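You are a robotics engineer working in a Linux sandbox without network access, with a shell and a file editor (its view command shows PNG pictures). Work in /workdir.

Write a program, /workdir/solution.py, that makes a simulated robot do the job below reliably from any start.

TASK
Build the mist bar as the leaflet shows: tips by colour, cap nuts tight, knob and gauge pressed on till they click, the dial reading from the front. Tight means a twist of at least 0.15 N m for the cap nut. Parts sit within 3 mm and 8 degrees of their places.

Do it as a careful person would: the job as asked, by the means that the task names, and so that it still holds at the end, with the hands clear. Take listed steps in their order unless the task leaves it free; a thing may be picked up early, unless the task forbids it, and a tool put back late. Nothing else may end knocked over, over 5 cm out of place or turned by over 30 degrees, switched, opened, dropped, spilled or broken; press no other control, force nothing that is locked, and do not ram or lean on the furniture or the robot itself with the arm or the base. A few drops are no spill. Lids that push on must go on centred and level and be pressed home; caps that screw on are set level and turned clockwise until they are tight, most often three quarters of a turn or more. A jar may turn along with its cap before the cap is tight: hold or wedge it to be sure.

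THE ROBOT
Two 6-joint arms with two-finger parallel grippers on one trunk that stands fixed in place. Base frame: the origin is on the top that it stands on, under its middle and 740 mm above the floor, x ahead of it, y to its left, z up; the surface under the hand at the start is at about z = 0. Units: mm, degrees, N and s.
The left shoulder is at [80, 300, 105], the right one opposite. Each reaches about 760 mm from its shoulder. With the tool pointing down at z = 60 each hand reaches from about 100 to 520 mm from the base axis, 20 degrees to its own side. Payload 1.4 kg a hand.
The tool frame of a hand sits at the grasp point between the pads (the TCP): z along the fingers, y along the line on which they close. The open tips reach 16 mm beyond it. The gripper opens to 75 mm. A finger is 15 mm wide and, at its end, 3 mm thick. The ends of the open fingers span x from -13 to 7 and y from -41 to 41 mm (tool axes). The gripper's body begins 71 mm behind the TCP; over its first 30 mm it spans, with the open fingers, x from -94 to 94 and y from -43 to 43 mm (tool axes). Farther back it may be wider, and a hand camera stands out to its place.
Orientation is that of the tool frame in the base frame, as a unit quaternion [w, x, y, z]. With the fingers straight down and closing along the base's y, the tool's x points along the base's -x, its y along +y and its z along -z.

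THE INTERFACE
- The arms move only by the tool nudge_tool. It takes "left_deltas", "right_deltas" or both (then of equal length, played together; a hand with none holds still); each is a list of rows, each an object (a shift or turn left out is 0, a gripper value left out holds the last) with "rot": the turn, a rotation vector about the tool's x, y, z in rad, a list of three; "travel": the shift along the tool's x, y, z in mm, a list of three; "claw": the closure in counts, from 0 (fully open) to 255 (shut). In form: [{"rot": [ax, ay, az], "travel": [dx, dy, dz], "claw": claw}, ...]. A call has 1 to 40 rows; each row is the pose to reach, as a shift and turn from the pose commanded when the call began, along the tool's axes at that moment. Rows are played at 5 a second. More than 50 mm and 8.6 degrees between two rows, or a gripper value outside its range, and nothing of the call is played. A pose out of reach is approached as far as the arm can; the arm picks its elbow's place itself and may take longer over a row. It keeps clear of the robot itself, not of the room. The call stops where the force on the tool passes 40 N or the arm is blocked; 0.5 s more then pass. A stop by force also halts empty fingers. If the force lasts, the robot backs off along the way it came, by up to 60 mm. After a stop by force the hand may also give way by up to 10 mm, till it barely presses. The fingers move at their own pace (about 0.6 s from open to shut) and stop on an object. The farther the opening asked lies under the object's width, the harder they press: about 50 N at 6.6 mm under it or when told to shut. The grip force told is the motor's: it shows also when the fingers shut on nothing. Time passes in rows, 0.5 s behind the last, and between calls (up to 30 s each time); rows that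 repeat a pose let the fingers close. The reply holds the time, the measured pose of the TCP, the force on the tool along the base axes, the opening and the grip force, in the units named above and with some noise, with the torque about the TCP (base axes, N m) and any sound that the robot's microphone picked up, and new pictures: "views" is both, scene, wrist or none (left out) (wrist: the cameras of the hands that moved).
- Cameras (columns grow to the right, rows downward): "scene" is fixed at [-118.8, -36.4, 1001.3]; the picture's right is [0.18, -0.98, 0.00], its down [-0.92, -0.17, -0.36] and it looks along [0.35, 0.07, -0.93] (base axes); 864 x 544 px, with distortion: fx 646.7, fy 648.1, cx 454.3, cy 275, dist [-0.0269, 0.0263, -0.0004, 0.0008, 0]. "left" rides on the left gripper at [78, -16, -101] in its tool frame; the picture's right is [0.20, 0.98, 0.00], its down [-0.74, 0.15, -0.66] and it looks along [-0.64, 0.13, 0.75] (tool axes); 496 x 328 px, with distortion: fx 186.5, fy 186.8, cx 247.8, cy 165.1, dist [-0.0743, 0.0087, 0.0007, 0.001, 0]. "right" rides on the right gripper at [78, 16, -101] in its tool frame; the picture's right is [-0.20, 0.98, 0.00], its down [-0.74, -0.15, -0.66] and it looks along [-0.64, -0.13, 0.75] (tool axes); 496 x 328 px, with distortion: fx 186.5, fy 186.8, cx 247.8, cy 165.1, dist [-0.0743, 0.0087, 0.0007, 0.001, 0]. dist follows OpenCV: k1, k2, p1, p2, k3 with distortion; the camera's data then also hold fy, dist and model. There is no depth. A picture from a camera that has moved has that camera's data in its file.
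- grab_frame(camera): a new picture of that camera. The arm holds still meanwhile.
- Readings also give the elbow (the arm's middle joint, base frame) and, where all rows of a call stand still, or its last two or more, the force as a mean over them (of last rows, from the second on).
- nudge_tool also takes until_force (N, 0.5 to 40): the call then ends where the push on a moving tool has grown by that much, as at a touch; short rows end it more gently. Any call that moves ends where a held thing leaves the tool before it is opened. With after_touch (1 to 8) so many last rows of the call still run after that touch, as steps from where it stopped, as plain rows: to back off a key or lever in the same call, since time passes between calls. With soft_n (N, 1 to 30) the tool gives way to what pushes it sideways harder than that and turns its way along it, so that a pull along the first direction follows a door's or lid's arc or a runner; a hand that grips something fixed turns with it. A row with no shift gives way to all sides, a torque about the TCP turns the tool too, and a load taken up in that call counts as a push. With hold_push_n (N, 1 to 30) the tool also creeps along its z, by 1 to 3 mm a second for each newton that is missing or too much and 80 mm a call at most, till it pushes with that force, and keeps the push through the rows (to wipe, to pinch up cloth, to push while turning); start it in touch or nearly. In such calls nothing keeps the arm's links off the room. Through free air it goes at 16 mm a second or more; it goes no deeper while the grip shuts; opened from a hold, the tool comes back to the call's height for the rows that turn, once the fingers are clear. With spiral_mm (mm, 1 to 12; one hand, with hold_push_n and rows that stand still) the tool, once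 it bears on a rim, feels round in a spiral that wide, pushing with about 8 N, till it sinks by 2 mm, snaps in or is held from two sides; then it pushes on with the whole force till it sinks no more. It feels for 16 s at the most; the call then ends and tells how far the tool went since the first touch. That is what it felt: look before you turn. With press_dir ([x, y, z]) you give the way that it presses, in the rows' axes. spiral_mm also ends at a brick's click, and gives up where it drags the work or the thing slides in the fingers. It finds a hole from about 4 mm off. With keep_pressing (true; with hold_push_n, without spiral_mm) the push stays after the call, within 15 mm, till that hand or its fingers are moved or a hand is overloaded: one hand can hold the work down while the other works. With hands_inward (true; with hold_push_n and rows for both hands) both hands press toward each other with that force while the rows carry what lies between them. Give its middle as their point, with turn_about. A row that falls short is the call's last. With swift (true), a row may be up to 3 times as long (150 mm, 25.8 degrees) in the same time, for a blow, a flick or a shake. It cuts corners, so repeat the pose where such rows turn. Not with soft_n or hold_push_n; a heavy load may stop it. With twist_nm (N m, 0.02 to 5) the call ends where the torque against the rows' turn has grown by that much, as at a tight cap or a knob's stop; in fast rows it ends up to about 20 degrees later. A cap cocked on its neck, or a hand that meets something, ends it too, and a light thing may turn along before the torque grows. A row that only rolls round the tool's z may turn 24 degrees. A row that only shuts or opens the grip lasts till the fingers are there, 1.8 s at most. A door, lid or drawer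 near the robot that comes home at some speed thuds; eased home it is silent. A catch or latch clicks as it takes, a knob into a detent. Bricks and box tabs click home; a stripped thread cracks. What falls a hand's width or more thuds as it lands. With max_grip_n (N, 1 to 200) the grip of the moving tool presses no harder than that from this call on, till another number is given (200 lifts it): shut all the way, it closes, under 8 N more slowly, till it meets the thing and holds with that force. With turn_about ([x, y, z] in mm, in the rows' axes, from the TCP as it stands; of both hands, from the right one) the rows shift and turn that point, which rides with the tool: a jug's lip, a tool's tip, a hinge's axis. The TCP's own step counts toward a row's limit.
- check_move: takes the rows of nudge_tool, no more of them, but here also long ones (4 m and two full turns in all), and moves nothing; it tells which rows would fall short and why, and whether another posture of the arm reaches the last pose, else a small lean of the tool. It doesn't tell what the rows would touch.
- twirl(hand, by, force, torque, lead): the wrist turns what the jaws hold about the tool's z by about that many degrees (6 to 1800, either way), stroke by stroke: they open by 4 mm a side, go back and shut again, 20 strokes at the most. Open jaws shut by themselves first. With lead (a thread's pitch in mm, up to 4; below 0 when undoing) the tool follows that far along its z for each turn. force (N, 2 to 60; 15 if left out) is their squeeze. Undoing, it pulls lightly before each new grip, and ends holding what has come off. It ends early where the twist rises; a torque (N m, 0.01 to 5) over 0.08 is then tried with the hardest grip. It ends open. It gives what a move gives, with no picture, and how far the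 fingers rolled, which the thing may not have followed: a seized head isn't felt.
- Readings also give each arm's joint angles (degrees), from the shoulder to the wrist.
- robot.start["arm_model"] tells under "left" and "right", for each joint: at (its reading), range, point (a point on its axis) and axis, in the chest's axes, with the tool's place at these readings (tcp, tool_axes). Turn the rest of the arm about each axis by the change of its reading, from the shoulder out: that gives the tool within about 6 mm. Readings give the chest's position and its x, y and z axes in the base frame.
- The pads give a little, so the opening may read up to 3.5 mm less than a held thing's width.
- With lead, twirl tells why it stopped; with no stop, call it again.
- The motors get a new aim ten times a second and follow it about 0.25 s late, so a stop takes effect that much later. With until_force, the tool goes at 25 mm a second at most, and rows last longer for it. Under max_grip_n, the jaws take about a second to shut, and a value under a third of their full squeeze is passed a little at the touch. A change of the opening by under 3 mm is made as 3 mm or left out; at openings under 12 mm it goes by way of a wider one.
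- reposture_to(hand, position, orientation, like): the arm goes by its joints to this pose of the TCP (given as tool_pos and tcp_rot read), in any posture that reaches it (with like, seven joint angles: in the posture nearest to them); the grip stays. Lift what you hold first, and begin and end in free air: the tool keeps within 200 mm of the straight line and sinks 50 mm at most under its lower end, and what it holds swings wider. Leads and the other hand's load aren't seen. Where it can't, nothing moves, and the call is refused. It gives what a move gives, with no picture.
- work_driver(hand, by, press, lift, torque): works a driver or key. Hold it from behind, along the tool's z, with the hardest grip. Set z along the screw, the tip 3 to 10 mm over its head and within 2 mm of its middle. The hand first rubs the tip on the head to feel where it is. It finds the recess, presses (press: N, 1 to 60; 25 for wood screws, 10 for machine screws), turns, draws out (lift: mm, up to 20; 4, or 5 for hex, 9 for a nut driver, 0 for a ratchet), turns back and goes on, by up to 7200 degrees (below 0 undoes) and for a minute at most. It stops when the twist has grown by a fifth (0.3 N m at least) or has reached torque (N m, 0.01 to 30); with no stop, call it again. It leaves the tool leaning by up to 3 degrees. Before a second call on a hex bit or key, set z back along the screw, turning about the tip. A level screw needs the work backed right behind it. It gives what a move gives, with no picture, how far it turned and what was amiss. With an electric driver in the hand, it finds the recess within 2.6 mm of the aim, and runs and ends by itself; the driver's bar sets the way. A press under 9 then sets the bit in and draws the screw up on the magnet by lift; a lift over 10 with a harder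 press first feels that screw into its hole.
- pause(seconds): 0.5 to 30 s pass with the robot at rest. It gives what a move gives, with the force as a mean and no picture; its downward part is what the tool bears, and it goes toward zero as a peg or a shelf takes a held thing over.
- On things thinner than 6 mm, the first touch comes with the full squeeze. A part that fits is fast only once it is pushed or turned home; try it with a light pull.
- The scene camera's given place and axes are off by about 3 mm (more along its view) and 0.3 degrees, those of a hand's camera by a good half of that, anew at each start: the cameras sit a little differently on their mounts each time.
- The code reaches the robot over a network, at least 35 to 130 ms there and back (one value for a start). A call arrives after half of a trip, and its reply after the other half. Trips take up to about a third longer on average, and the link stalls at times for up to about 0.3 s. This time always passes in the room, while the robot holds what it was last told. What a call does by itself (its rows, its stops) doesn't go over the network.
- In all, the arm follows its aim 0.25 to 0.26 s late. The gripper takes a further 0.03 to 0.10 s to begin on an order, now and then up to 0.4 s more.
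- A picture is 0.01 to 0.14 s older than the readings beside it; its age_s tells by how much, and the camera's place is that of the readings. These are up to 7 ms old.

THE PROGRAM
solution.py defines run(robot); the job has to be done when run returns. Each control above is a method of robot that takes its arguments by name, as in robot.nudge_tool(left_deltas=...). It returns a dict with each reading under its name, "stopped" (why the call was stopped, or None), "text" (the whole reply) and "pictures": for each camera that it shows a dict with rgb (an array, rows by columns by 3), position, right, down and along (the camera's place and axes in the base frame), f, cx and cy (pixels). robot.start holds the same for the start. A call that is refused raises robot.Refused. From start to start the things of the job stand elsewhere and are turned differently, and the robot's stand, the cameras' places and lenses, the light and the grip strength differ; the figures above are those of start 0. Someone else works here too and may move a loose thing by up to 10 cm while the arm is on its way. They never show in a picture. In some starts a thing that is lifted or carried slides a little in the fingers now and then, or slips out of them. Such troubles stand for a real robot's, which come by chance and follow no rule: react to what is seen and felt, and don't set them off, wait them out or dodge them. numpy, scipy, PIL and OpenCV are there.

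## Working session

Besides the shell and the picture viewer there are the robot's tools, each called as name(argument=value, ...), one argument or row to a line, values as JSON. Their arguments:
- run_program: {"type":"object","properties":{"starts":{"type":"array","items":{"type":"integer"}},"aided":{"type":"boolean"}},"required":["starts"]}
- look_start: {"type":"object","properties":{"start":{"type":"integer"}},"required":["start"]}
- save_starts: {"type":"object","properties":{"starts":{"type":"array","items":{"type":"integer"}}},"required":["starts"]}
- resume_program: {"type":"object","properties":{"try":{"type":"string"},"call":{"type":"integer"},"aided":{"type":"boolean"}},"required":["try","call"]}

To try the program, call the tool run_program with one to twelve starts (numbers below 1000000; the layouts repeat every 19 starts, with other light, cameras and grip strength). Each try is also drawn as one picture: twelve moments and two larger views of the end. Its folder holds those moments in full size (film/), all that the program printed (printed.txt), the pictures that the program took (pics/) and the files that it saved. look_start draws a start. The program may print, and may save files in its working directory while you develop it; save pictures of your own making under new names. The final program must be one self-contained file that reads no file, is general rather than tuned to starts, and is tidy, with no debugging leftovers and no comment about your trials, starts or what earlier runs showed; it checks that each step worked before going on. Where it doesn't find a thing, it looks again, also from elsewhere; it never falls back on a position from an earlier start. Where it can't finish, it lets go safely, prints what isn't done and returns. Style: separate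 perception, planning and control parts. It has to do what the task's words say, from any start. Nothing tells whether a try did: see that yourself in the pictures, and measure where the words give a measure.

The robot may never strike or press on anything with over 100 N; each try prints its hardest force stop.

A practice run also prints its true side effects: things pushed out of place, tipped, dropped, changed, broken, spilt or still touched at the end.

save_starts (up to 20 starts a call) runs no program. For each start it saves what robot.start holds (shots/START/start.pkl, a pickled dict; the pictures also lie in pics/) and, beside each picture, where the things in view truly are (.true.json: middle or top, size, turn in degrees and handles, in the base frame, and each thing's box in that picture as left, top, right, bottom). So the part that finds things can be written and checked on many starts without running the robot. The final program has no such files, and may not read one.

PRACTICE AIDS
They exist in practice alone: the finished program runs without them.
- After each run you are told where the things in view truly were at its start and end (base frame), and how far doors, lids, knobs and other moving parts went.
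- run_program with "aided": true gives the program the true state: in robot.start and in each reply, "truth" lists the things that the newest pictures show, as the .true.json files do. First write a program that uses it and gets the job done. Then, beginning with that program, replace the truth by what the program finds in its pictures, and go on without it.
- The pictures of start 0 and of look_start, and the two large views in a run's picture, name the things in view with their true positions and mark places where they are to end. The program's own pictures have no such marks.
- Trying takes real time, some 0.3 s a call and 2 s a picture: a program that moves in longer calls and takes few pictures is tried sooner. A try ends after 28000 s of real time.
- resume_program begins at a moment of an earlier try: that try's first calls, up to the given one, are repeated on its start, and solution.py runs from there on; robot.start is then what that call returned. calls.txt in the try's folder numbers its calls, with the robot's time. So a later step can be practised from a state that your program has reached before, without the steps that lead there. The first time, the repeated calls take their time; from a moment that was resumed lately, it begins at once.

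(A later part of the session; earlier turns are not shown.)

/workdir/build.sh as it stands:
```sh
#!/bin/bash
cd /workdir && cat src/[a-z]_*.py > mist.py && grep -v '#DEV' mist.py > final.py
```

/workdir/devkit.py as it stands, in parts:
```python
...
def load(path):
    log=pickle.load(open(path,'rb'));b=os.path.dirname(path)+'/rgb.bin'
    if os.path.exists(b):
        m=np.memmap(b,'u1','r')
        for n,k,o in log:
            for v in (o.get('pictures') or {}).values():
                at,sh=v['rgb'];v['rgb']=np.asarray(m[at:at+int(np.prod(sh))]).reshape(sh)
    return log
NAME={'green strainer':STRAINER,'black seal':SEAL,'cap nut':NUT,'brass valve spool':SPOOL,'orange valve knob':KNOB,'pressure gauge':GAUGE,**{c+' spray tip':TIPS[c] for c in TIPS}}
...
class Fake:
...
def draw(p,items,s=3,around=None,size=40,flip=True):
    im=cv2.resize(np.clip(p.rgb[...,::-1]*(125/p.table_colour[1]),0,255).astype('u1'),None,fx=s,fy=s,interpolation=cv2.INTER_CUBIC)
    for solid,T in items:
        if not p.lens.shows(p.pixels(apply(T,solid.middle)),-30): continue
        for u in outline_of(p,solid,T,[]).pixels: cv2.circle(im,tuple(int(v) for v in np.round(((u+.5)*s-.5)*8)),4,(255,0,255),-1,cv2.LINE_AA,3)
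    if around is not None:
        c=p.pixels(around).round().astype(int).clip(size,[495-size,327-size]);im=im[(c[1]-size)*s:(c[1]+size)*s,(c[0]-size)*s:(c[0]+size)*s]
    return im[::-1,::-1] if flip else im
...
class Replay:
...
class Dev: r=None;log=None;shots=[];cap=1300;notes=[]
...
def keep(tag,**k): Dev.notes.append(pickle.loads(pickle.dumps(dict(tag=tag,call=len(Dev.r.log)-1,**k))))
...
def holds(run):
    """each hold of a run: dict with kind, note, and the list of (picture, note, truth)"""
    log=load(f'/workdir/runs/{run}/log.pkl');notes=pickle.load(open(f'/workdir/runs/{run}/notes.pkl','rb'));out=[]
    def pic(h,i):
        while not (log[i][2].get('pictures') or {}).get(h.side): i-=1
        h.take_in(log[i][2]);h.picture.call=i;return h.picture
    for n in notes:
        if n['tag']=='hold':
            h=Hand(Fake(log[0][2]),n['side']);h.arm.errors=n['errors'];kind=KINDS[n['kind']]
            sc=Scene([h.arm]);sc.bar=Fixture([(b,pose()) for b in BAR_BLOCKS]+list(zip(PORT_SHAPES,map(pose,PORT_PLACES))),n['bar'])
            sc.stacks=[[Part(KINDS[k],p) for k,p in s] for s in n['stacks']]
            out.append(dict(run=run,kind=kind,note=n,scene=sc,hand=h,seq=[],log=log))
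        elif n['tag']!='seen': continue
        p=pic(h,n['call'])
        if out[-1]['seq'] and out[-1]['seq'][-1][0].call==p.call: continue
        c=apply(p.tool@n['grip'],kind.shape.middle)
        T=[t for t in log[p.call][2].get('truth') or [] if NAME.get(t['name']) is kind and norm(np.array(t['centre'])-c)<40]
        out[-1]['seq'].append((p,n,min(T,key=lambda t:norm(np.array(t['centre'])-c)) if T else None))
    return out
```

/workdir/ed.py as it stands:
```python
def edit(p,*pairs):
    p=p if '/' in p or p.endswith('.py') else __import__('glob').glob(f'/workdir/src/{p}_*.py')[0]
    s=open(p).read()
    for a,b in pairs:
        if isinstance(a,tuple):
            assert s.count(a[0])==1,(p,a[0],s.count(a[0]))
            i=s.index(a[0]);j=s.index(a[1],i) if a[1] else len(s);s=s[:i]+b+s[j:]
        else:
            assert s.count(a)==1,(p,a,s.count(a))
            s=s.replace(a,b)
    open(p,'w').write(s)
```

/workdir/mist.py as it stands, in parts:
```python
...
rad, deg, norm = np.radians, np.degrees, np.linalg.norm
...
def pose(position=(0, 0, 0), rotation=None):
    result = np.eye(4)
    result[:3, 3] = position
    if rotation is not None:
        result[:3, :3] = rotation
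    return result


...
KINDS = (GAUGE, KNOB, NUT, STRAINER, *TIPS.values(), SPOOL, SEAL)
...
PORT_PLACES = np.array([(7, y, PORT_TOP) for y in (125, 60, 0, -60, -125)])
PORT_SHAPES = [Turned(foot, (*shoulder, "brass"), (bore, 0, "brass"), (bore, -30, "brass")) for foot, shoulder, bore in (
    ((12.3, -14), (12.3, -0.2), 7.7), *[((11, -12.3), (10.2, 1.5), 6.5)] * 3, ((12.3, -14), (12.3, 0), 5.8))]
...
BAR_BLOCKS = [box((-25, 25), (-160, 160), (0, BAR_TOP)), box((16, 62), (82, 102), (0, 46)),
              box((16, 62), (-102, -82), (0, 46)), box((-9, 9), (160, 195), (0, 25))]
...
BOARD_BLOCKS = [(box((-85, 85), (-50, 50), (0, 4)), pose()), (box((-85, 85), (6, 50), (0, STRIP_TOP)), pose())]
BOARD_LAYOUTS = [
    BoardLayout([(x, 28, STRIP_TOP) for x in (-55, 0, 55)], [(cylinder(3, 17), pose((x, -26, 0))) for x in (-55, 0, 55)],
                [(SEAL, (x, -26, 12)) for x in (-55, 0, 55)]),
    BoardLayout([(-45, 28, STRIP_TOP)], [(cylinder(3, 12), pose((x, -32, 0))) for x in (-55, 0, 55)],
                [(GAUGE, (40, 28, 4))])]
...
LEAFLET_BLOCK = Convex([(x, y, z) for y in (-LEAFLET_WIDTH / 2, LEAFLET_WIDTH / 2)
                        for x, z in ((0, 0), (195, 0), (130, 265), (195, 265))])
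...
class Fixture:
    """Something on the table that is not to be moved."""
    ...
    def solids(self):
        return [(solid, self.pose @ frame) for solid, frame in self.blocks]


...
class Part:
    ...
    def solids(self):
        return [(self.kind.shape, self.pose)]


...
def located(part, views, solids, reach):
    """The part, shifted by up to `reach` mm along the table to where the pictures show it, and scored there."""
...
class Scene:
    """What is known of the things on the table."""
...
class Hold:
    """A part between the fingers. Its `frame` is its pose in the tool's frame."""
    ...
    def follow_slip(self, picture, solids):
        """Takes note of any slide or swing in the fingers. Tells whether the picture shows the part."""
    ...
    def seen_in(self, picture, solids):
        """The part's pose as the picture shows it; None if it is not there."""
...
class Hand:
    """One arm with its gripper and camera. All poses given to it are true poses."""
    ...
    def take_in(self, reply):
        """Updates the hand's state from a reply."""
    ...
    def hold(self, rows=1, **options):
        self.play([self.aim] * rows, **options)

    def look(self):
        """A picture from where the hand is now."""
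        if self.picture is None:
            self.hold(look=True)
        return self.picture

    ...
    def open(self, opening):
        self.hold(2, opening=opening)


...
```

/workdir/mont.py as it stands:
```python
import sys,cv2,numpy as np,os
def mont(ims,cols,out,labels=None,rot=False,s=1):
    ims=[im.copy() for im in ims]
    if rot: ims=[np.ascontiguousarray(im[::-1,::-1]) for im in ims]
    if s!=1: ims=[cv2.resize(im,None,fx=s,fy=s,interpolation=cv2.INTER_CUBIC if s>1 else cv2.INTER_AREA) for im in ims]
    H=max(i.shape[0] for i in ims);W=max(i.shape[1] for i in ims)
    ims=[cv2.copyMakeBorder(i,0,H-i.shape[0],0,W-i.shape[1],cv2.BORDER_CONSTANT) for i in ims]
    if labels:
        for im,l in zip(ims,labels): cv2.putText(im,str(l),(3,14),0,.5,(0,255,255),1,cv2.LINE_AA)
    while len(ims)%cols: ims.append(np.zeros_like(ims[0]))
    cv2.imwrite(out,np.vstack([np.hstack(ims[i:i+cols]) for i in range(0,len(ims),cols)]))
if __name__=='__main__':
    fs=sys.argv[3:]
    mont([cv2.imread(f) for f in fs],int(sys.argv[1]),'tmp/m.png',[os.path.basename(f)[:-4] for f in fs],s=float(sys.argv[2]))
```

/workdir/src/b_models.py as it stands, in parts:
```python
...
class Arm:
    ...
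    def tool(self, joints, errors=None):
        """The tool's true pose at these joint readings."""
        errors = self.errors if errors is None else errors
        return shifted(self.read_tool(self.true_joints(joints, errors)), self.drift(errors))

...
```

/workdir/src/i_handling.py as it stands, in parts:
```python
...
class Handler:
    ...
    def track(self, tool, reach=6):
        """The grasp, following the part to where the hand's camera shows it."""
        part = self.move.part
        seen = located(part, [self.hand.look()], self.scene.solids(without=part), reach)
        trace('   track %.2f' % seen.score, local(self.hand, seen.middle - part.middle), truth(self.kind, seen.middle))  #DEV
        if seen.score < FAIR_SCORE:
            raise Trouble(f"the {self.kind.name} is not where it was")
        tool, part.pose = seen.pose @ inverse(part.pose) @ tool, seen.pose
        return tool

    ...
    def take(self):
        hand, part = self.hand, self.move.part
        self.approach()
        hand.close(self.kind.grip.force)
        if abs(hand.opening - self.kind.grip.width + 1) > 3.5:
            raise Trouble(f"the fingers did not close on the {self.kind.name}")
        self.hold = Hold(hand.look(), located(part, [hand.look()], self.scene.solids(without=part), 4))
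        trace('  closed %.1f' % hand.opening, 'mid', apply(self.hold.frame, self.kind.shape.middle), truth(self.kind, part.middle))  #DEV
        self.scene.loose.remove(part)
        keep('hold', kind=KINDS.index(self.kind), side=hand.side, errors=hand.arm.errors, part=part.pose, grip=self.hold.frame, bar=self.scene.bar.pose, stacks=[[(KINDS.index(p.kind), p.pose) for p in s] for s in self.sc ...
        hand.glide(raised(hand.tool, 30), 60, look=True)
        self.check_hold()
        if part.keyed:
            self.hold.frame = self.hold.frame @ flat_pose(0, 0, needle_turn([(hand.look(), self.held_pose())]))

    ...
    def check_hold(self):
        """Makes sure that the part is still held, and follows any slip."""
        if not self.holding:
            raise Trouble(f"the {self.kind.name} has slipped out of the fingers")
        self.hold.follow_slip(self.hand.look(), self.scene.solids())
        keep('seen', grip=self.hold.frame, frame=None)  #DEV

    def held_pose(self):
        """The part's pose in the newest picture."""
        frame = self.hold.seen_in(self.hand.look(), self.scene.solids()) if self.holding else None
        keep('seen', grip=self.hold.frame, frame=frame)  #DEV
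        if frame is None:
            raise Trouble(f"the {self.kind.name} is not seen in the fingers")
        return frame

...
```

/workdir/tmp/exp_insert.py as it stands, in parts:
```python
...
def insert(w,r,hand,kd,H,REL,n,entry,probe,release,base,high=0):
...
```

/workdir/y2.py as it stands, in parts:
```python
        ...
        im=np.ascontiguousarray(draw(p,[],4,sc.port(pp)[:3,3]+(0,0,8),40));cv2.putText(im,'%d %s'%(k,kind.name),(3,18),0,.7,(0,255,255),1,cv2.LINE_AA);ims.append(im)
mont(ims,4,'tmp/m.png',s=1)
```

```bash
cd /workdir; grep -v -E "slip\?|seen_on" runs/026_start4/log.txt | sed -n '/^cap nut 1/,$p' | cut -c1-150 | head -130
```

```text
cap nut 1 right 60/10 0/10 cost 1.2 [212.04 -58.32  12.35] -> [376.37  -0.58  37.5 ] call 290
   track 1.40 (0.5 0.1 0.0) T(0.8 -0.2 0.6) t0 z0-25
   track 1.50 (0.1 -0.1 0.0) T(0.7 -0.3 0.6) t0 z0-25
   track 1.51 (0.1 -0.1 0.0) T(0.6 -0.4 0.6) t0 z0-25
  take tries 1 miss [0.34 0.49 0.6 ]
  closed 31.1 mid [ 0.56 -0.31 15.6 ] T(0.6 -0.4 0.6) t0 z0-25
  carry 0/10 301
  depth 7.6 T(-1.1 -0.2 2.0) t0 z43-68
  stroke 0 [374.27  -0.23  68.77] 0/10 [-5.1, -4.7, -0.9] T(-0.7 0.3 5.5) t0 z43-68 yaw 158 
  stroke 1 [372.9    0.18  67.77] 1/9 [0.5, 0.1, 1.7] T(-0.7 0.3 5.5) t0 z42-67 yaw 68 
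  stroke 11 [372.3   -0.1   66.98] 0/10 [1.3, 0.4, 2.0] T(-0.7 0.3 1.5) t0 z39-64 yaw -102 
  STOP stopped in row 9 (right hand): the torque grew by the amount asked; the commanded pose is  372
  stroke 12 [373.54  -2.99  67.18] 45/9 [3.3, 2.4, 1.6] T(-0.3 0.7 1.5) t0 z38-63 yaw -148 
   twist 0.32 89/10
  TIGHT 13 T(0.3 0.7 1.5) t0 z38-63 yaw -149
  home? T(0.3 0.7 1.1) t0 z38-63 yaw -149
cap nut 2 right 60/10 0/10 cost 1.3 [256.    -1.26  12.35] -> [376.26 -60.58  37.5 ] call 381
   track 1.39 (0.1 0.7 -0.0) T(1.6 -0.2 0.6) t0 z0-25
   track 1.48 (0.1 0.2 0.0) T(1.7 -0.3 0.6) t0 z0-25
   track 1.49 (0.3 0.2 0.0) T(1.8 -0.7 0.6) t0 z0-25
  take tries 1 miss [ 0.93 -0.13 -0.42]
  closed 31.1 mid [ 0.47 -0.18 15.25] T(0.8 -0.7 0.6) t0 z0-25
  carry 0/10 393
  depth 7.8 T(-0.1 0.3 2.3) t0 z43-68
  stroke 0 [373.36 -60.67  69.05] 0/10 [-1.6, -0.9, 1.9] T(-0.6 0.3 5.5) t0 z43-68 yaw 129 
  stroke 1 [372.69 -60.76  67.04] 0/9 [-4.6, -2.7, -0.1] T(-0.6 0.3 5.5) t0 z42-67 yaw 41 
  stroke 11 [373.87 -60.57  67.45] 0/10 [-0.8, 0.1, 0.5] T(-0.6 0.3 1.5) t0 z39-64 yaw -131 
  STOP stopped in row 8 (right hand): the torque grew by the amount asked; the commanded pose is  464
  stroke 12 [374.05 -63.12  66.99] 50/10 [0.1, -0.8, 0.5] T(-0.1 0.6 1.5) t0 z38-63 yaw -169 
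   twist 0.13 88/9
   twist 0.18 87/9
   twist 0.22 86/10
   twist 0.27 85/10
   twist 0.3 85/10
   twist 0.28 84/10
  STOP stopped in row 4 (right hand): the torque grew by the amount asked; the commanded pose is  481
  stroke 14 [376.33 -62.94  68.24] 82/10 [-0.3, 0.6, 0.3] T(0.2 0.6 1.5) t0 z38-63 yaw -170 
   twist 0.09 89/9
   twist 0.17 87/9
   twist 0.21 86/9
   twist 0.22 85/10
   twist 0.3 84/10
   twist 0.25 84/10
  STOP stopped in row 3 (right hand): the torque grew by the amount asked; the commanded pose is  498
  stroke 16 [376.14 -64.5   67.55] 83/9 [-1.3, 0.2, -0.4] T(0.2 0.6 1.5) t0 z38-63 yaw -171 
   twist 0.15 88/9
   twist 0.1 86/10
   twist 0.21 85/10
   twist 0.24 84/10
   twist 0.28 83/10
   twist 0.3 82/10
  STOP stopped in row 4 (right hand): the torque grew by the amount asked; the commanded pose is  515
  stroke 18 [376.37 -60.61  67.34] 80/10 [-0.1, 0.3, 0.6] T(0.2 0.6 1.5) t0 z38-63 yaw -173 
   twist 0.21 88/9
   twist 0.15 86/10
   twist 0.15 85/10
   twist 0.21 83/10
   twist 0.23 82/10
   twist 0.29 81/10
  STOP stopped in row 4 (right hand): the torque grew by the amount asked; the commanded pose is  532
  stroke 20 [375.78 -61.51  67.73] 80/10 [0.3, 0.5, 0.3] T(0.2 0.6 1.5) t0 z38-63 yaw -173 
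   twist 0.17 88/9
   twist 0.19 87/9
   twist 0.09 85/9
   twist 0.17 84/9
   twist 0.29 83/10
   twist 0.29 82/10
TROUBLE the cap nut does not get tight 543
LOOK AGAIN 547
cap nut 2 right 45/10 -30/10 cost 2.5 [270.55 -57.62  12.35] -> [376.26 -60.58  37.5 ] call 572
   track 1.48 (-0.8 0.4 -0.0) T(1.3 -0.1 0.6) t0 z0-25
   track 1.50 (-0.1 -0.1 -0.0) T(1.2 0.0 0.6) t0 z0-25
   track 1.53 (0.3 1.2 0.0) T(1.8 -1.1 0.6) t0 z0-25
  take tries 1 miss [ 0.19  0.9  -0.39]
  closed 30.9 mid [-0.02 -0.14 15.41] T(1.8 -1.1 0.6) t0 z0-25
  carry -30/10 584
  depth -12.1 T(-2.7 -3.4 -4.0) t0 z38-63
TROUBLE the cap nut does not drop onto its thread 591
  carry 60/10 596
  put down 1.53 [0. 0. 1.] T(0.4 -0.4 0.7) t0 z0-25
LOOK AGAIN 602
cap nut 2 right 60/10 30/10 cost 3.8 [238.63 -18.8   12.35] -> [376.26 -60.58  37.5 ] call 626
   track 1.43 (-0.8 1.1 -0.0) T(0.7 -0.0 0.7) t0 z0-25
   track 1.53 (0.3 0.0 0.0) T(0.6 -0.3 0.7) t0 z0-25
   track 1.52 (0.0 -0.2 0.0) T(0.3 -0.2 0.7) t0 z0-25
   track 1.51 (0.1 -0.0 0.0) T(0.3 -0.3 0.7) t0 z0-25
   track 1.54 (0.1 0.6 0.0) T(0.7 -0.7 0.7) t0 z0-25
   track 1.56 (0.3 -1.0 0.0) T(-0.3 -0.4 0.7) t0 z0-25
   track 1.54 (-0.4 0.0 -0.0) T(-0.0 -0.1 0.7) t0 z0-25
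   track 1.54 (0.2 0.0 0.0) T(-0.1 -0.3 0.7) t0 z0-25
  take tries 5 miss [0.17 0.04 1.03]
  closed 30.9 mid [ 0.74 -0.18 16.27] T(-0.1 -0.3 0.7) t0 z0-25
  carry 30/10 643
  depth -11.9 T(-0.7 0.3 -1.1) t0 z38-63
TROUBLE the cap nut does not drop onto its thread 650
  carry 75/10 655
  put down 1.49 [0. 0. 1.] T(0.2 -0.5 0.7) t0 z0-25
LOOK AGAIN 661
cap nut 2 left -75/20 -90/20 cost 4.3 [158.56  -3.78  12.35] -> [376.26 -60.58  37.5 ] call 689
   track 1.49 (0.8 -0.1 0.0) T(0.3 1.6 0.6) t0 z0-25
   track 1.54 (0.9 0.5 0.0) T(-0.4 2.3 0.6) t0 z0-25
   track 1.52 (-0.0 0.1 -0.0) T(-0.4 2.3 0.6) t0 z0-25
  take tries 1 miss [ 0.48  0.24 -0.58]
  closed 31.3 mid [ 0.25  0.46 16.  ] T(-0.4 1.3 0.6) t0 z0-25
  carry -90/20 701
  depth -12.2 T(-3.1 -4.7 -3.7) t0 z38-63
TROUBLE the cap nut does not drop onto its thread 708
  carry -75/26 716
  put down 1.55 [0. 0. 1.] T(-0.0 1.6 0.6) t0 z0-25
LOOK AGAIN 722
cap nut 2 right 75/10 0/10 cost 6.3 [174.51 -31.3   12.35] -> [376.26 -60.58  37.5 ] call 747
   track 1.41 (1.1 -0.1 0.0) T(1.1 -0.8 0.6) t0 z0-25
   track 1.53 (0.2 0.5 0.0) T(1.5 -1.1 0.6) t0 z0-25
   track 1.51 (-0.0 -0.4 0.0) T(1.2 -1.0 0.6) t0 z0-25
  take tries 1 miss [0.08 0.1  0.19]
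  closed 30.9 mid [-0.58 -0.38 15.53] T(1.2 0.0 0.6) t0 z0-25
  carry 0/10 759
  depth -10.6 T(-0.3 0.4 -1.3) t0 z38-63
TROUBLE the cap nut does not drop onto its thread 766
  carry 75/10 771
  put down 1.5 [0. 0. 1.] T(0.9 -1.0 0.7) t0 z0-25
LOOK AGAIN 777
cap nut 2 right 75/10 -30/10 cost 7.5 [141.13 -35.9   12.35] -> [376.26 -60.58  37.5 ] call 802
   track 1.40 (1.2 -0.7 0.0) T(0.9 -1.1 0.6) t0 z0-25
   track 1.53 (-0.2 -0.9 -0.0) T(0.1 -0.6 0.6) t0 z0-25
   track 1.53 (0.5 -0.1 0.0) T(-0.1 -1.0 0.6) t0 z0-25
  take tries 1 miss [ 0.08  0.41 -0.38]
  closed 30.7 mid [-0.4  -0.35 15.05] T(0.9 -1.0 0.6) t0 z0-25
  carry -30/10 814
  depth -11.6 T(-2.7 -2.9 -3.7) t0 z38-63
```

```bash
cd /workdir; grep -v -E "seen_on" runs/026_start4/log.txt | sed -n '/^spool/,$p' | cut -c1-150 | head -70; echo; grep -v -E "seen_on" runs/026_start6/log.txt | cut -c1-150 | grep -B14 -A3 -E "TROUBLE.*(strainer|tip|spool)" | head -130
```

```text
spool 0 right 2/-12 45/-12 cost 8.5 [ 175.04 -226.3     6.9 ] -> [237.61 -18.39   6.9 ] call 952
   track 1.20 (-1.5 0.0 -0.0) T(2.5 0.3 0.1) t90 z-2-16
   track 1.28 (0.6 0.2 0.0) T(1.9 0.1 0.1) t90 z-2-16
  floor 1.9 err 1.7 [1.4, -0.9, 6.7]
   track 1.18 (0.3 0.1 0.0) T(1.6 0.0 -1.6) t90 z-2-16
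  take tries 1 miss [ 0.68  0.22 -0.58]
  closed 13.0 mid [-2.68 -0.02 10.93] T(1.6 0.0 -1.6) t90 z-2-16
   slip? 1.39/1.39 [-0.32 -0.18  0.59] 0 T(2.0 -0.3 -1.1) t90 z27-45
   slip? 1.42/1.42 [-0.32 -0.19  0.5 ] 0 T(1.5 1.1 -0.6) t92 z82-102
  carry 45/-13 966
  put down 1.32 [-0.72 -0.7   0.  ] T(1.3 0.2 0.1) t90 z-2-16
spool 0 right 44/46 -15/-44 cost 4.6 [223.69 -32.16   6.9 ] -> [144.   0.   0.] call 972
   track 1.32 (-1.0 0.1 -0.0) T(2.1 0.8 0.1) t90 z-2-16
   track 1.20 (0.5 0.6 0.0) T(2.1 -0.0 0.1) t90 z-2-16
  floor 1.9 err 0.2 [-4.1, -2.6, 6.8]
   track 0.85 (-15.2 -0.0 -0.0) T(13.4 10.1 -0.1) t90 z-2-16
   track 1.16 (7.3 0.8 0.0) T(8.7 4.5 -0.1) t90 z-2-16
   track 1.02 (-8.9 -1.1 -0.0) T(14.4 11.4 -0.1) t90 z-2-16
   track 1.09 (0.1 0.9 -0.0) T(15.0 10.7 -0.1) t90 z-2-16
   track 1.17 (9.7 -1.3 0.0) T(7.1 4.8 -0.1) t90 z-2-16
   track 1.23 (2.7 -0.7 0.0) T(4.7 3.4 -0.1) t90 z-2-16
  take tries 5 miss [7.72 6.   0.17]
TROUBLE the fingers did not close on the spool 986
LOOK AGAIN 990
spool 0 left -135/36 45/-44 cost 9.1 [236.74 -19.32   6.9 ] -> [176. -48.   0.] call 1018
   track 1.03 (0.3 2.7 0.0) T(-9.5 -7.6 0.1) t90 z0-14
   track 1.14 (5.8 0.2 0.0) T(-5.5 -3.5 0.1) t90 z0-14
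  floor 1.9 err 1.8 [0.2, 1.0, 4.8]
   track 1.15 (0.6 -0.7 0.0) T(-4.6 -3.6 -1.7) t90 z0-14
   track 1.08 (0.6 0.2 0.0) T(-4.3 -3.0 -1.7) t90 z0-14
  take tries 2 miss [-0.5  -0.57  0.66]
  closed 12.8 mid [-2.53 -0.57 15.21] T(-4.3 -2.0 -1.7) t90 z0-14
   slip? 1.14/1.14 [-0.05 -0.06 -0.04] 0 T(-3.8 -3.3 -2.1) t90 z27-41
   slip? 1.13/1.20 [1.46 0.91 0.1 ] 0 T(1.0 1.8 -8.3) t169 z77-117
  carry 45/-44 1034
  put down 0.86 [0. 0. 1.] T(-6.8 -5.5 -11.8) t90 z0-14
spool 0 left -60/0 -90/0 cost 1.3 [162.76 -58.54  18.75] -> [376.49  64.42  22.  ] call 1040
   track 0.00 (0.0 0.0 0.0) T(-6.8 -5.5 -11.8) t90 z0-14
TROUBLE the spool is not where it was 1044
LOOK AGAIN 1048
spool 0 right 41/46 -15/-44 cost 4.7 [144.03 -72.81   6.9 ] -> [128. -48.   0.] call 1072
   track 1.11 (1.1 -0.6 0.0) T(10.7 8.5 0.1) t90 z0-14
   track 1.33 (3.5 -0.3 0.0) T(7.9 6.5 0.1) t90 z0-14
  floor 1.9 err 1.3 [-2.7, -2.3, 9.5]
   track 1.32 (-2.1 0.7 -0.0) T(9.9 7.3 -1.2) t90 z0-14
   track 1.29 (-3.1 0.6 -0.0) T(12.7 8.9 -1.2) t90 z0-14
   track 1.32 (0.4 -0.5 0.0) T(12.0 9.0 -1.2) t90 z0-14
  take tries 3 miss [-0.17 -0.83 -0.64]
  closed 12.8 mid [-2.13  0.12 15.63] T(11.0 9.0 -1.2) t90 z0-14
   slip? 1.33/1.33 [ 0.07 -0.13  0.02] 0 T(12.4 8.8 -1.4) t91 z27-42
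   slip? 1.26/1.26 [-0.46  0.36  0.16] 0 T(-0.8 -1.0 -14.6) t177 z70-109
  carry -15/-46 1087
  put down 1.02 [-0.97  0.23  0.  ] T(1.7 -1.8 0.1) t90 z-1-15
spool 0 right 167/36 90/36 cost 9.7 [101.31 -36.25   6.9 ] -> [128.   -19.25   6.9 ] call 1093
   track 0.85 (6.8 0.9 0.0) T(8.5 -2.4 0.1) t90 z-1-15
   track 1.05 (-5.4 0.2 -0.0) T(3.3 -0.9 0.1) t90 z-1-15
  floor 1.9 err 1.9 [1.7, -0.5, 6.4]
   track 1.04 (-0.4 -0.2 -0.0) T(2.8 -0.9 -1.8) t90 z-1-15
   track 1.06 (0.6 -0.2 0.0) T(3.3 -1.2 -1.8) t90 z-1-15
  take tries 2 miss [-0.77  0.38 -0.24]
  closed 12.8 mid [ 1.37  0.96 12.29] T(2.3 -1.2 -1.8) t90 z0-14
   slip? 0.98/1.15 [-2.13 -0.24 -3.51] 13 T(1.0 0.7 -1.5) t90 z29-43
   slip? 1.35/1.35 [ 0.31 -0.23 -0.02] -0 T(1.1 1.8 -0.9) t103 z84-107
  carry 90/49 1109
  put down 1.12 [-0.01  1.    0.  ] T(1.6 -13.5 0.1) t90 z0-14
gauge 4 right 27/0 0/0 cost 0.1 [ 326.33 -294.87   22.75] -> [ 376.04 -185.58   34.  ] call 1115
   track 1.86 (0.6 -1.0 0.0) T(1.7 1.5 0.2) t0 z4-42
   track 1.71 (-0.1 -0.1 -0.0) T(1.8 1.7 0.2) t0 z4-42
   track 1.47 (0.6 0.1 0.0) T(1.2 1.3 0.2) t0 z4-42
   track 1.51 (0.9 0.7 0.0) T(0.8 0.3 0.2) t0 z4-42

  closed 15.8 mid [-0.19  0.51 15.  ] T(0.5 1.2 0.6) t2 z0-37
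   slip? 1.31/1.31 [ 0.06 -0.1   0.08] -0 T(-0.0 0.6 0.4) t2 z28-64
   slip? 1.44/1.44 [-0.28  0.11  0.09] -0 T(-0.7 1.5 1.8) t2 z89-125
  carry -105/0 65
   hover 3 (0.2 -4.6 -2.4) lean 1 T(-0.7 -1.1 1.3) t3 z51-88
   rim z 0.9 then (0.9 -4.9 0.1) T(-0.3 -0.6 0.7) t3 z48-85
   hover 3 (-0.7 -0.2 -2.2) lean 1 T(-0.3 -0.9 0.4) t1 z50-86
  peck 5.1 [-1.9, 1.9, 0.5]
  sunk 1 -0.9 tips 48.7 T(-1.3 -1.7 1.5) t1 z32-69
  home? T(-0.6 -0.8 0.6) t0 z26-62 yaw 99
strainer 3 left 0/10 -45/10 cost 2.2 [411.03  36.68  17.4 ] -> [376.16 -21.06  26.  ] call 81
   track 1.27 (1.5 0.2 0.0) T(0.5 1.2 0.6) t0 z0-36
   track 1.07 (-0.3 0.9 -0.0) T(0.7 0.3 0.6) t0 z0-36
   track 0.00 (-5.8 2.1 -0.0) T(6.5 -1.9 0.6) t0 z0-36
TROUBLE the strainer is not where it was 87
LOOK AGAIN 91
strainer 3 right 0/20 45/20 cost 5.2 [411.92  37.03  17.4 ] -> [376.16 -21.06  26.  ] call 117
   track 1.37 (-2.3 1.9 -0.0) T(3.4 -0.9 0.6) t0 z0-36
   track 0.00 (0.0 0.0 0.0) T(3.4 -0.9 0.6) t0 z0-36
TROUBLE the strainer is not where it was 121
LOOK AGAIN 125
strainer 3 left 0/10 -75/10 cost 6.3 [411.22  36.86  17.4 ] -> [376.16 -21.06  26.  ] call 149
   track 1.28 (0.1 -1.2 -0.0) T(1.7 2.3 0.6) t0 z0-36
--
   rim z 0.9 then (1.0 -3.5 0.0) T(0.8 -0.8 0.2) t2 z62-66
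   hover 4 (0.4 0.1 -2.5) lean 1 T(0.4 -0.8 -0.3) t3 z64-69
  peck 4.6 [-1.7, 2.7, 0.3]
  sunk 1 0.4 tips 53.9 T(1.9 -2.1 0.7) t4 z54-59
  home? T(0.0 -0.9 0.1) t0 z53-57 yaw 101
red tip 1 right -45/20 45/20 cost 9.8 [ 185.12 -241.94   12.9 ] -> [376.47  98.94  57.  ] call 281
   track 1.59 (1.3 1.7 0.0) T(-0.3 0.6 0.1) t0 z4-22
   track 1.56 (-0.3 -0.3 -0.0) T(0.2 0.6 0.1) t0 z4-22
  floor 7.0 err 1.9 [-0.4, -1.8, 6.6]
   track 1.37 (-2.6 0.4 -0.0) T(1.7 -1.5 -1.8) t0 z4-22
   track 1.37 (0.2 -0.3 0.0) T(1.8 -1.2 -1.8) t0 z4-22
  take tries 2 miss [ 0.32  0.69 -0.6 ]
  closed 9.9 mid [ 0.54  0.44 15.71] T(0.8 -1.2 -1.8) t3 z4-23
   slip? 1.15/1.16 [-2.21 -0.28  0.56] -13 T(1.1 -0.6 -1.5) t3 z33-53
TROUBLE the red tip can't be set down the way it is held 294
   slip? 1.52/1.52 [-0.17 -0.04 -0.12] 0 T(1.8 -1.0 0.4) t12 z85-107
  carry -15/6 299
  put down 1.62 [0. 0. 1.] T(1.9 -0.0 0.1) t0 z0-18
--
   rim z 1.1 then (0.4 -3.5 0.0) T(0.9 -1.0 0.1) t0 z62-80
   hover 1 (-0.4 -0.2 -2.6) lean 0 T(0.9 -1.2 0.5) t0 z65-83
  peck 4.7 [-4.9, 6.5, -2.7]
  sunk 0 0.3 tips 65.6 T(0.5 -0.5 -0.2) t1 z57-76
  home? T(0.6 -1.7 0.1) t0 z57-75 yaw -159
blue tip 3 right -45/10 45/10 cost 6.1 [ 195.67 -187.36   12.9 ] -> [376.16 -21.06  57.  ] call 394
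   track 1.50 (0.7 1.0 0.0) T(0.1 0.2 0.1) t0 z4-22
   track 1.51 (-0.3 -0.0 -0.0) T(0.3 0.0 0.1) t0 z4-22
  floor 7.0 err 2.5 [-0.6, -0.9, 8.3]
   track 1.46 (-2.7 0.3 -0.0) T(2.0 -2.1 -2.4) t0 z4-22
   track 1.38 (0.5 0.2 0.0) T(1.5 -1.9 -2.4) t0 z4-22
  take tries 2 miss [-0.04  0.43  0.27]
  closed 9.9 mid [ 0.45 -0.68 14.18] T(1.5 -1.9 -1.4) t1 z5-24
   slip? 1.08/1.13 [-4.64  0.19  1.16] -30 T(2.2 -0.8 0.0) t1 z34-53
TROUBLE the blue tip can't be set down the way it is held 406
   slip? 1.38/1.38 [0.66 0.7  0.54] 0 T(2.7 3.9 -4.1) t27 z79-106
  carry 45/-20 411
  put down 1.66 [0. 0. 1.] T(2.0 0.6 0.1) t0 z0-18
--
  stroke 16 [373.96 -22.14  68.44] -9/10 [0.5, 0.2, -0.2] T(-0.6 0.7 1.5) t0 z38-63 yaw -138 
   twist 0.37 -1/9
  TIGHT 17 T(-0.5 0.8 1.5) t0 z38-63 yaw -139
  home? T(-0.5 0.8 1.1) t0 z38-63 yaw -139
spool 0 left -107/46 45/-44 cost 5.5 [232.63 -84.4    6.9 ] -> [176. -32.   0.] call 1274
   track 1.25 (0.6 1.3 0.0) T(1.3 1.3 0.1) t90 z-2-16
   track 1.03 (3.5 -0.2 0.0) T(2.2 4.7 0.1) t90 z-2-16
  floor 1.9 err 1.3 [-0.7, 3.4, 4.0]
   track 1.16 (-5.4 0.5 -0.0) T(0.5 -0.5 -1.2) t90 z-2-16
   track 0.93 (-13.6 -1.4 -0.0) T(-0.7 -14.1 -1.2) t90 z-2-16
   track 0.99 (-8.4 1.8 -0.0) T(-4.2 -21.9 -1.2) t90 z-2-16
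   track 0.90 (-3.5 -1.6 -0.0) T(-3.3 -25.6 -1.2) t90 z-2-16
   track 0.93 (-0.2 0.6 -0.0) T(-3.9 -25.7 -1.2) t90 z-2-16
  take tries 5 miss [-0.31 -0.3   0.55]
TROUBLE the fingers did not close on the spool 1287
LOOK AGAIN 1291
```

```bash
cd /workdir; cat >> devkit.py <<'EOF'

def scene_state(sc):
    P=lambda ps:[(KINDS.index(p.kind),p.pose) for p in ps]
    return dict(bar=sc.bar.pose,leaf=sc.leaflet and sc.leaflet.pose,boards=[(b.pose,BOARD_LAYOUTS.index(b.layout)) for b in sc.boards],loose=P(sc.loose),stacks=[P(s) for s in sc.stacks])
def scene_from(d,arms):
    sc=Scene(arms);P=lambda ps:[Part(KINDS[i],p,1.5) for i,p in ps]
    sc.bar=Fixture([(b,pose()) for b in BAR_BLOCKS]+list(zip(PORT_SHAPES,map(pose,PORT_PLACES))),d['bar']);sc.leaflet=d['leaf'] is not None and Fixture([(LEAFLET_BLOCK,pose())],d['leaf'])
    sc.boards=[Fixture(BOARD_BLOCKS+BOARD_LAYOUTS[i].pegs,p,BOARD_LAYOUTS[i]) for p,i in d['boards']];sc.loose=P(d['loose']);sc.stacks=[P(s) for s in d['stacks']]
    return sc
def case(tag,h,**k):
    h.hand.look()
    keep(tag,kind=KINDS.index(h.kind),side=h.hand.side,errors=h.hand.arm.errors,scene=scene_state(h.scene),part=h.move.part.pose,frame=h.hold and h.hold.frame,move=id(h),**k)
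_begin=begin
def begin(robot):
    r=_begin(robot);mist.case=case;return r
def cases(run,tag):
    log=load(f'/workdir/runs/{run}/log.pkl');hands={s:Hand(Fake(log[0][2]),s) for s in('left','right')}
    for n in pickle.load(open(f'/workdir/runs/{run}/notes.pkl','rb')):
        if n['tag'] not in tag.split() or 'scene' not in n: continue
        h=hands[n['side']];h.arm.errors=n['errors'];i=n['call'];h.take_in(log[i][2]);p=h.picture;p.call=i;kind=KINDS[n['kind']]
        sc=scene_from(n['scene'],[x.arm for x in hands.values()])
        part=Part(kind,n['part'] if n['frame'] is None else p.tool@n['frame']);sc.loose=[x for x in sc.loose if norm(x.pose-n['part'])>1e-6]
        T=[t for t in log[i][2].get('truth') or [] if NAME.get(t['name']) is kind and norm(np.array(t['centre'])-part.middle)<45]
        yield p,part,sc,min(T,key=lambda t:norm(np.array(t['centre'])-part.middle)) if T else None,n
EOF
python3 - <<'EOF'
import sys; sys.path.insert(0,'/workdir')
from ed import edit
import re
s=open('/workdir/src/i_handling.py').read()
s=''.join(l for l in s.splitlines(True) if not l.strip().startswith('keep('))
open('/workdir/src/i_handling.py','w').write(s)
edit('i',("        part = self.move.part\n        seen = located(","        part = self.move.part\n        case('track', self)  #DEV\n        seen = located("),
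("        self.hold = Hold(hand.look()","        case('closed', self)  #DEV\n        self.hold = Hold(hand.look()"),
("        self.hold.follow_slip(self.hand.look()","        case('slip', self)  #DEV\n        self.hold.follow_slip(self.hand.look()"),
("        frame = self.hold.seen_in(","        case('held', self)  #DEV\n        frame = self.hold.seen_in("))
EOF
./build.sh; cat > rep.py <<'EOF'
import sys,os
from devkit import *
import devkit
for run in sys.argv[1:]:
    os.makedirs('/tmp/rep'+run,exist_ok=True);os.chdir('/tmp/rep'+run);Dev.notes=[];Dev.shots=[]
    r=begin(Replay(f'/workdir/runs/{run}/log.pkl'))
    try: mist.run(r)
    except Exception as e: print(run,repr(e)[:100])
    pickle.dump(Dev.notes,open(f'/workdir/runs/{run}/notes.pkl','wb'));os.remove('rgb.bin');print(run,len(Dev.notes))
EOF
export OMP_NUM_THREADS=1; time (python3 rep.py 026_start0 026_start6 > tmp/a.txt 2>&1 & python3 rep.py 026_start4 026_start7 > tmp/b.txt 2>&1; wait); grep -v -E "Trying|Not done" tmp/a.txt tmp/b.txt
```

```text
tmp/a.txt:026_start0 265
tmp/a.txt:026_start6 SystemError('too many calls')
tmp/a.txt:026_start6 309
tmp/b.txt:026_start4 308
tmp/b.txt:026_start7 313
real	7m7.326s
user	12m23.332s
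sys	0m7.961s
```

```bash
cd /workdir; grep -v -E "seen_on" runs/026_start7/log.txt | cut -c1-170 | grep -B9 -A5 -E "TROUBLE|NO MOVE" | head -120
```

```text
   hover 5 (0.6 0.4 -3.2) lean 2 T(2.3 0.7 -0.6) t4 z49-86
  peck 6.7 [0.9, 0.0, 1.0]
  sunk 3 2.4 tips 49.0 T(2.1 1.3 0.2) t4 z34-71
  home? T(0.9 0.3 0.6) t0 z26-62 yaw 45
strainer 3 left 0/30 -45/30 cost 10.9 [104.75 179.06  17.4 ] -> [ 376.42 -120.91   26.  ] call 96
   track 1.44 (3.4 -0.7 0.0) T(-1.2 1.7 0.6) t0 z0-36
  REACH 9.29722998296988 ["left hand out of reach, approached as far as the arm can: row 5 (row 5: the arm would meet the robot's body; short by 7.0 mm and 0.0 degrees)"]
   track 1.45 (0.7 -0.3 0.0) T(-1.8 1.9 0.6) t0 z0-36
  REACH 31.88005818625004 ["left hand out of reach, approached as far as the arm can: row 2 (row 2: the arm would meet the robot's body; short by 9.0 mm and 0.0 degrees)"
TROUBLE the left hand does not reach far enough 107
LOOK AGAIN 111
strainer 3 right 135/30 30/30 cost 11.9 [104.88 179.36  17.4 ] -> [ 376.42 -120.91   26.  ] call 136
   track 1.28 (3.5 0.7 0.0) T(5.1 -1.3 0.6) t0 z0-36
   track 1.41 (1.9 0.6 0.0) T(6.8 -2.2 0.6) t0 z0-36
   track 1.25 (1.1 -0.4 0.0) T(7.3 -3.3 0.6) t0 z0-36
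--
   track 1.71 (0.2 -0.5 0.0) T(1.3 -0.4 0.1) t0 z12-16
  floor 8.2 err 3.2 [2.1, 4.0, 5.5]
   track 1.50 (-3.0 -0.2 -0.0) T(3.3 1.9 -3.1) t0 z12-16
   track 1.53 (0.1 0.9 0.0) T(3.8 1.1 -3.1) t0 z12-16
   track 1.49 (-1.5 0.5 -0.0) T(5.2 1.9 -3.1) t0 z12-16
   track 1.55 (-0.1 0.2 -0.0) T(5.4 1.8 -3.1) t0 z12-16
   track 1.54 (1.0 -0.1 0.0) T(4.6 1.2 -3.1) t0 z12-16
   track 1.46 (-0.6 -0.4 -0.0) T(4.8 1.8 -3.1) t0 z12-16
  take tries 5 miss [0.61 1.03 1.08]
TROUBLE the fingers did not close on the seal 254
LOOK AGAIN 258
seal 3 right 105/20 0/20 cost 7.2 [231.06 194.96  13.85] -> [ 376.42 -120.91   53.  ] call 282
   track 1.63 (1.8 1.6 0.0) T(2.9 -0.3 0.2) t0 z12-16
   track 1.63 (0.7 0.2 0.0) T(3.4 -0.8 0.2) t0 z12-16
  floor 8.2 err 2.9 [0.3, 0.4, 3.7]
--
  home? T? yaw 28
LOOK AGAIN 341
red tip 1 right 124/12 45/12 cost 4.3 [366.85 -33.2   39.65] -> [182.11 -57.89   8.75] call 371
   track 1.16 (0.7 -0.6 0.0) T(1.0 0.3 1.4) t101 z28-53
   track 1.30 (-1.3 0.1 -0.0) T(0.4 1.4 1.4) t101 z28-53
  floor 3.4 err 1.5 [-6.2, -4.2, 2.4]
   track 1.21 (0.2 0.2 0.0) T(0.7 1.4 -0.2) t101 z28-53
   track 1.24 (-0.3 -0.0 0.0) T(0.5 1.6 -0.2) t101 z28-53
  take tries 2 miss [-0.17 -0.48  0.41]
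TROUBLE the fingers did not close on the red tip 382
LOOK AGAIN 386
red tip 1 right 127/12 90/12 cost 7.4 [368.68 -33.91  39.65] -> [144.     8.65   8.75] call 411
   track 1.17 (1.3 -0.3 0.0) T(0.9 0.7 1.4) t101 z28-53
   track 1.24 (0.4 0.1 0.0) T(1.2 0.4 1.4) t101 z28-53
  floor 3.4 err 1.8 [-3.0, -2.8, 2.6]
--
   track 1.50 (2.2 0.9 0.0) T(2.8 -0.4 0.4) t101 z-6-19
  floor 3.4 err 2.5 [-0.8, -6.1, 9.6]
   track 1.15 (-9.0 0.1 -0.0) T(2.7 8.6 -2.1) t101 z-6-19
   track 0.91 (-3.5 -0.2 -0.0) T(2.6 12.0 -2.1) t101 z-6-19
   track 1.11 (-2.2 0.6 -0.0) T(3.2 14.3 -2.1) t101 z-6-19
   track 0.90 (-1.4 0.8 -0.0) T(4.0 15.6 -2.1) t101 z-6-19
   track 1.04 (-0.8 3.5 -0.0) T(7.6 15.6 -2.1) t101 z-6-19
   track 0.98 (-0.7 -0.5 -0.0) T(7.2 16.4 -2.1) t101 z-6-19
  take tries 5 miss [-3.85  0.19 -0.45]
TROUBLE the fingers did not close on the red tip 448
LOOK AGAIN 452
red tip 1 right 91/46 0/-36 cost 11.3 [142.38   1.03   6.65] -> [128.  32.   0.] call 477
   track 1.57 (0.6 -0.0 0.0) T(2.6 1.4 0.4) t101 z-6-19
   track 1.52 (1.5 -1.0 0.0) T(1.6 -0.2 0.4) t101 z-6-19
  floor 3.4 err 2.4 [-1.1, -7.5, 10.1]
   track 1.13 (-8.5 1.6 -0.0) T(3.3 8.4 -2.1) t101 z-6-19
   track 0.96 (-4.2 -1.3 -0.0) T(2.0 12.6 -2.1) t101 z-6-19
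   track 1.11 (0.1 0.2 -0.0) T(2.2 12.5 -2.1) t101 z-6-19
  take tries 3 miss [-0.6  -0.5   0.05]
TROUBLE the fingers did not close on the red tip 488
LOOK AGAIN 492
red tip 1 right 90/46 0/-36 cost 17.6 [144.66   0.51   6.65] -> [128. -48.   0.] call 517
   track 1.57 (1.0 2.0 0.0) T(2.4 1.4 0.4) t101 z-6-19
   track 1.52 (1.4 -0.7 0.0) T(1.8 0.0 0.4) t101 z-6-19
  floor 3.4 err 2.0 [-0.6, -7.7, 8.3]
   track 1.20 (-5.7 1.2 -0.0) T(2.9 5.7 -1.6) t101 z-6-19
   track 1.23 (-1.2 -0.9 -0.0) T(1.9 6.9 -1.6) t101 z-6-19
   track 0.95 (-2.5 1.2 -0.0) T(3.0 9.4 -1.6) t101 z-6-19
   track 0.88 (-0.1 -0.6 -0.0) T(2.3 9.5 -1.6) t101 z-6-19
   track 1.19 (-0.5 -0.2 -0.0) T(2.1 10.0 -1.6) t101 z-6-19
  take tries 5 miss [-0.98 -0.12 -0.66]
TROUBLE the fingers did not close on the red tip 530
LOOK AGAIN 534
yellow tip 2 right 45/10 30/10 cost 2.9 [ 210.71 -136.84    8.9 ] -> [376.35 -60.91  57.  ] call 565
   track 1.63 (0.6 0.6 0.0) T(0.3 0.0 0.1) t0 z0-18
   track 1.53 (0.2 -0.1 0.0) T(0.1 -0.1 0.1) t0 z0-18
  floor 7.0 err 2.5 [-1.6, -0.4, 7.8]
```

```bash
cd /workdir; grep -v -E "seen_on" runs/026_start7/log.txt | cut -c1-150 | sed -n '/^red tip/,/LOOK AGAIN/p' | head -24; cat > y4.py <<'EOF'
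import sys
from devkit import *
ims=[]
for a in sys.argv[1:]:
    run,rng=a.split(':');lo,hi=map(int,rng.split('-'));seen=set()
    for p,part,sc,t,n in cases(run,'track closed slip held'):
        if lo<=p.call<=hi and p.call not in seen:
            seen.add(p.call)
            im=np.ascontiguousarray(draw(p,part.solids() if len(seen)%2==0 or 1 else [],4,part.middle,34));cv2.putText(im,'%s %d %s'%(run[-2:],p.call,n['tag']),(3,18),0,.6,(0,255,255),1,cv2.LINE_AA);ims.append(im)
mont(ims,6,'tmp/m.png',s=1)
EOF
python3 y4.py 026_start6:81-88 026_start6:117-122 026_start7:243-254 026_start6:288-294 026_start6:403-406
```

```text
red tip 1 right -15/10 45/10 cost 5.2 [ 318.17 -385.83   12.9 ] -> [376.28  -0.91  57.  ] call 310
   track 1.65 (-0.2 0.8 -0.0) T(0.8 1.0 0.1) t0 z4-22
   track 1.57 (-0.2 0.3 -0.0) T(0.9 0.7 0.1) t0 z4-22
  floor 7.0 err 1.1 [-1.2, 1.6, 6.1]
   track 1.46 (-0.8 0.7 -0.0) T(1.4 -0.2 -1.0) t0 z4-22
   track 1.45 (1.1 -0.7 0.0) T(0.5 0.8 -1.0) t0 z4-22
   track 1.47 (-0.8 0.8 -0.0) T(1.1 -0.2 -1.0) t0 z4-22
   track 1.47 (-0.3 0.3 -0.0) T(1.3 -0.6 -1.0) t0 z4-22
  take tries 4 miss [-0.07  0.04 -0.29]
  closed 9.8 mid [-0.22  0.04 13.64] T(1.3 -0.6 -1.0) t0 z4-22
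   slip? 1.25/1.25 [-0.35 -0.11  0.04] -0 T(1.6 0.5 -1.7) t0 z33-52
   slip? 1.30/1.30 [0.16 0.57 0.47] 0 T(2.3 0.1 0.0) t0 z87-105
  carry 45/10 327
   slip? 1.34/1.34 [-0.08  0.05  0.04] 0 T(1.8 0.5 -0.2) t0 z70-88
   slip? 1.31/1.31 [0.08 0.07 0.14] 0 T(1.4 0.3 -0.3) t0 z67-85
   slip? 1.20/1.21 [ 0.73 -1.33  1.35] -0 T(2.3 1.1 1.5) t1 z64-83
   hover 2 (0.0 -3.3 -1.6) lean 2 T(1.4 2.0 1.5) t1 z64-83
   rim z 1.0 then (0.7 -3.5 -0.1) T(2.0 1.8 0.0) t2 z62-80
   hover 2 (0.1 0.4 -2.9) lean 1 T(2.1 0.5 0.2) t1 z65-83
  peck 5.0 [-5.1, -5.5, -2.1]
  sunk 0 -0.0 tips 65.0 T(1.3 -0.5 0.1) t2 z57-76
  home? T? yaw 28
LOOK AGAIN 341
red tip 1 right 124/12 45/12 cost 4.3 [366.85 -33.2   39.65] -> [182.11 -57.89   8.75] call 371
```

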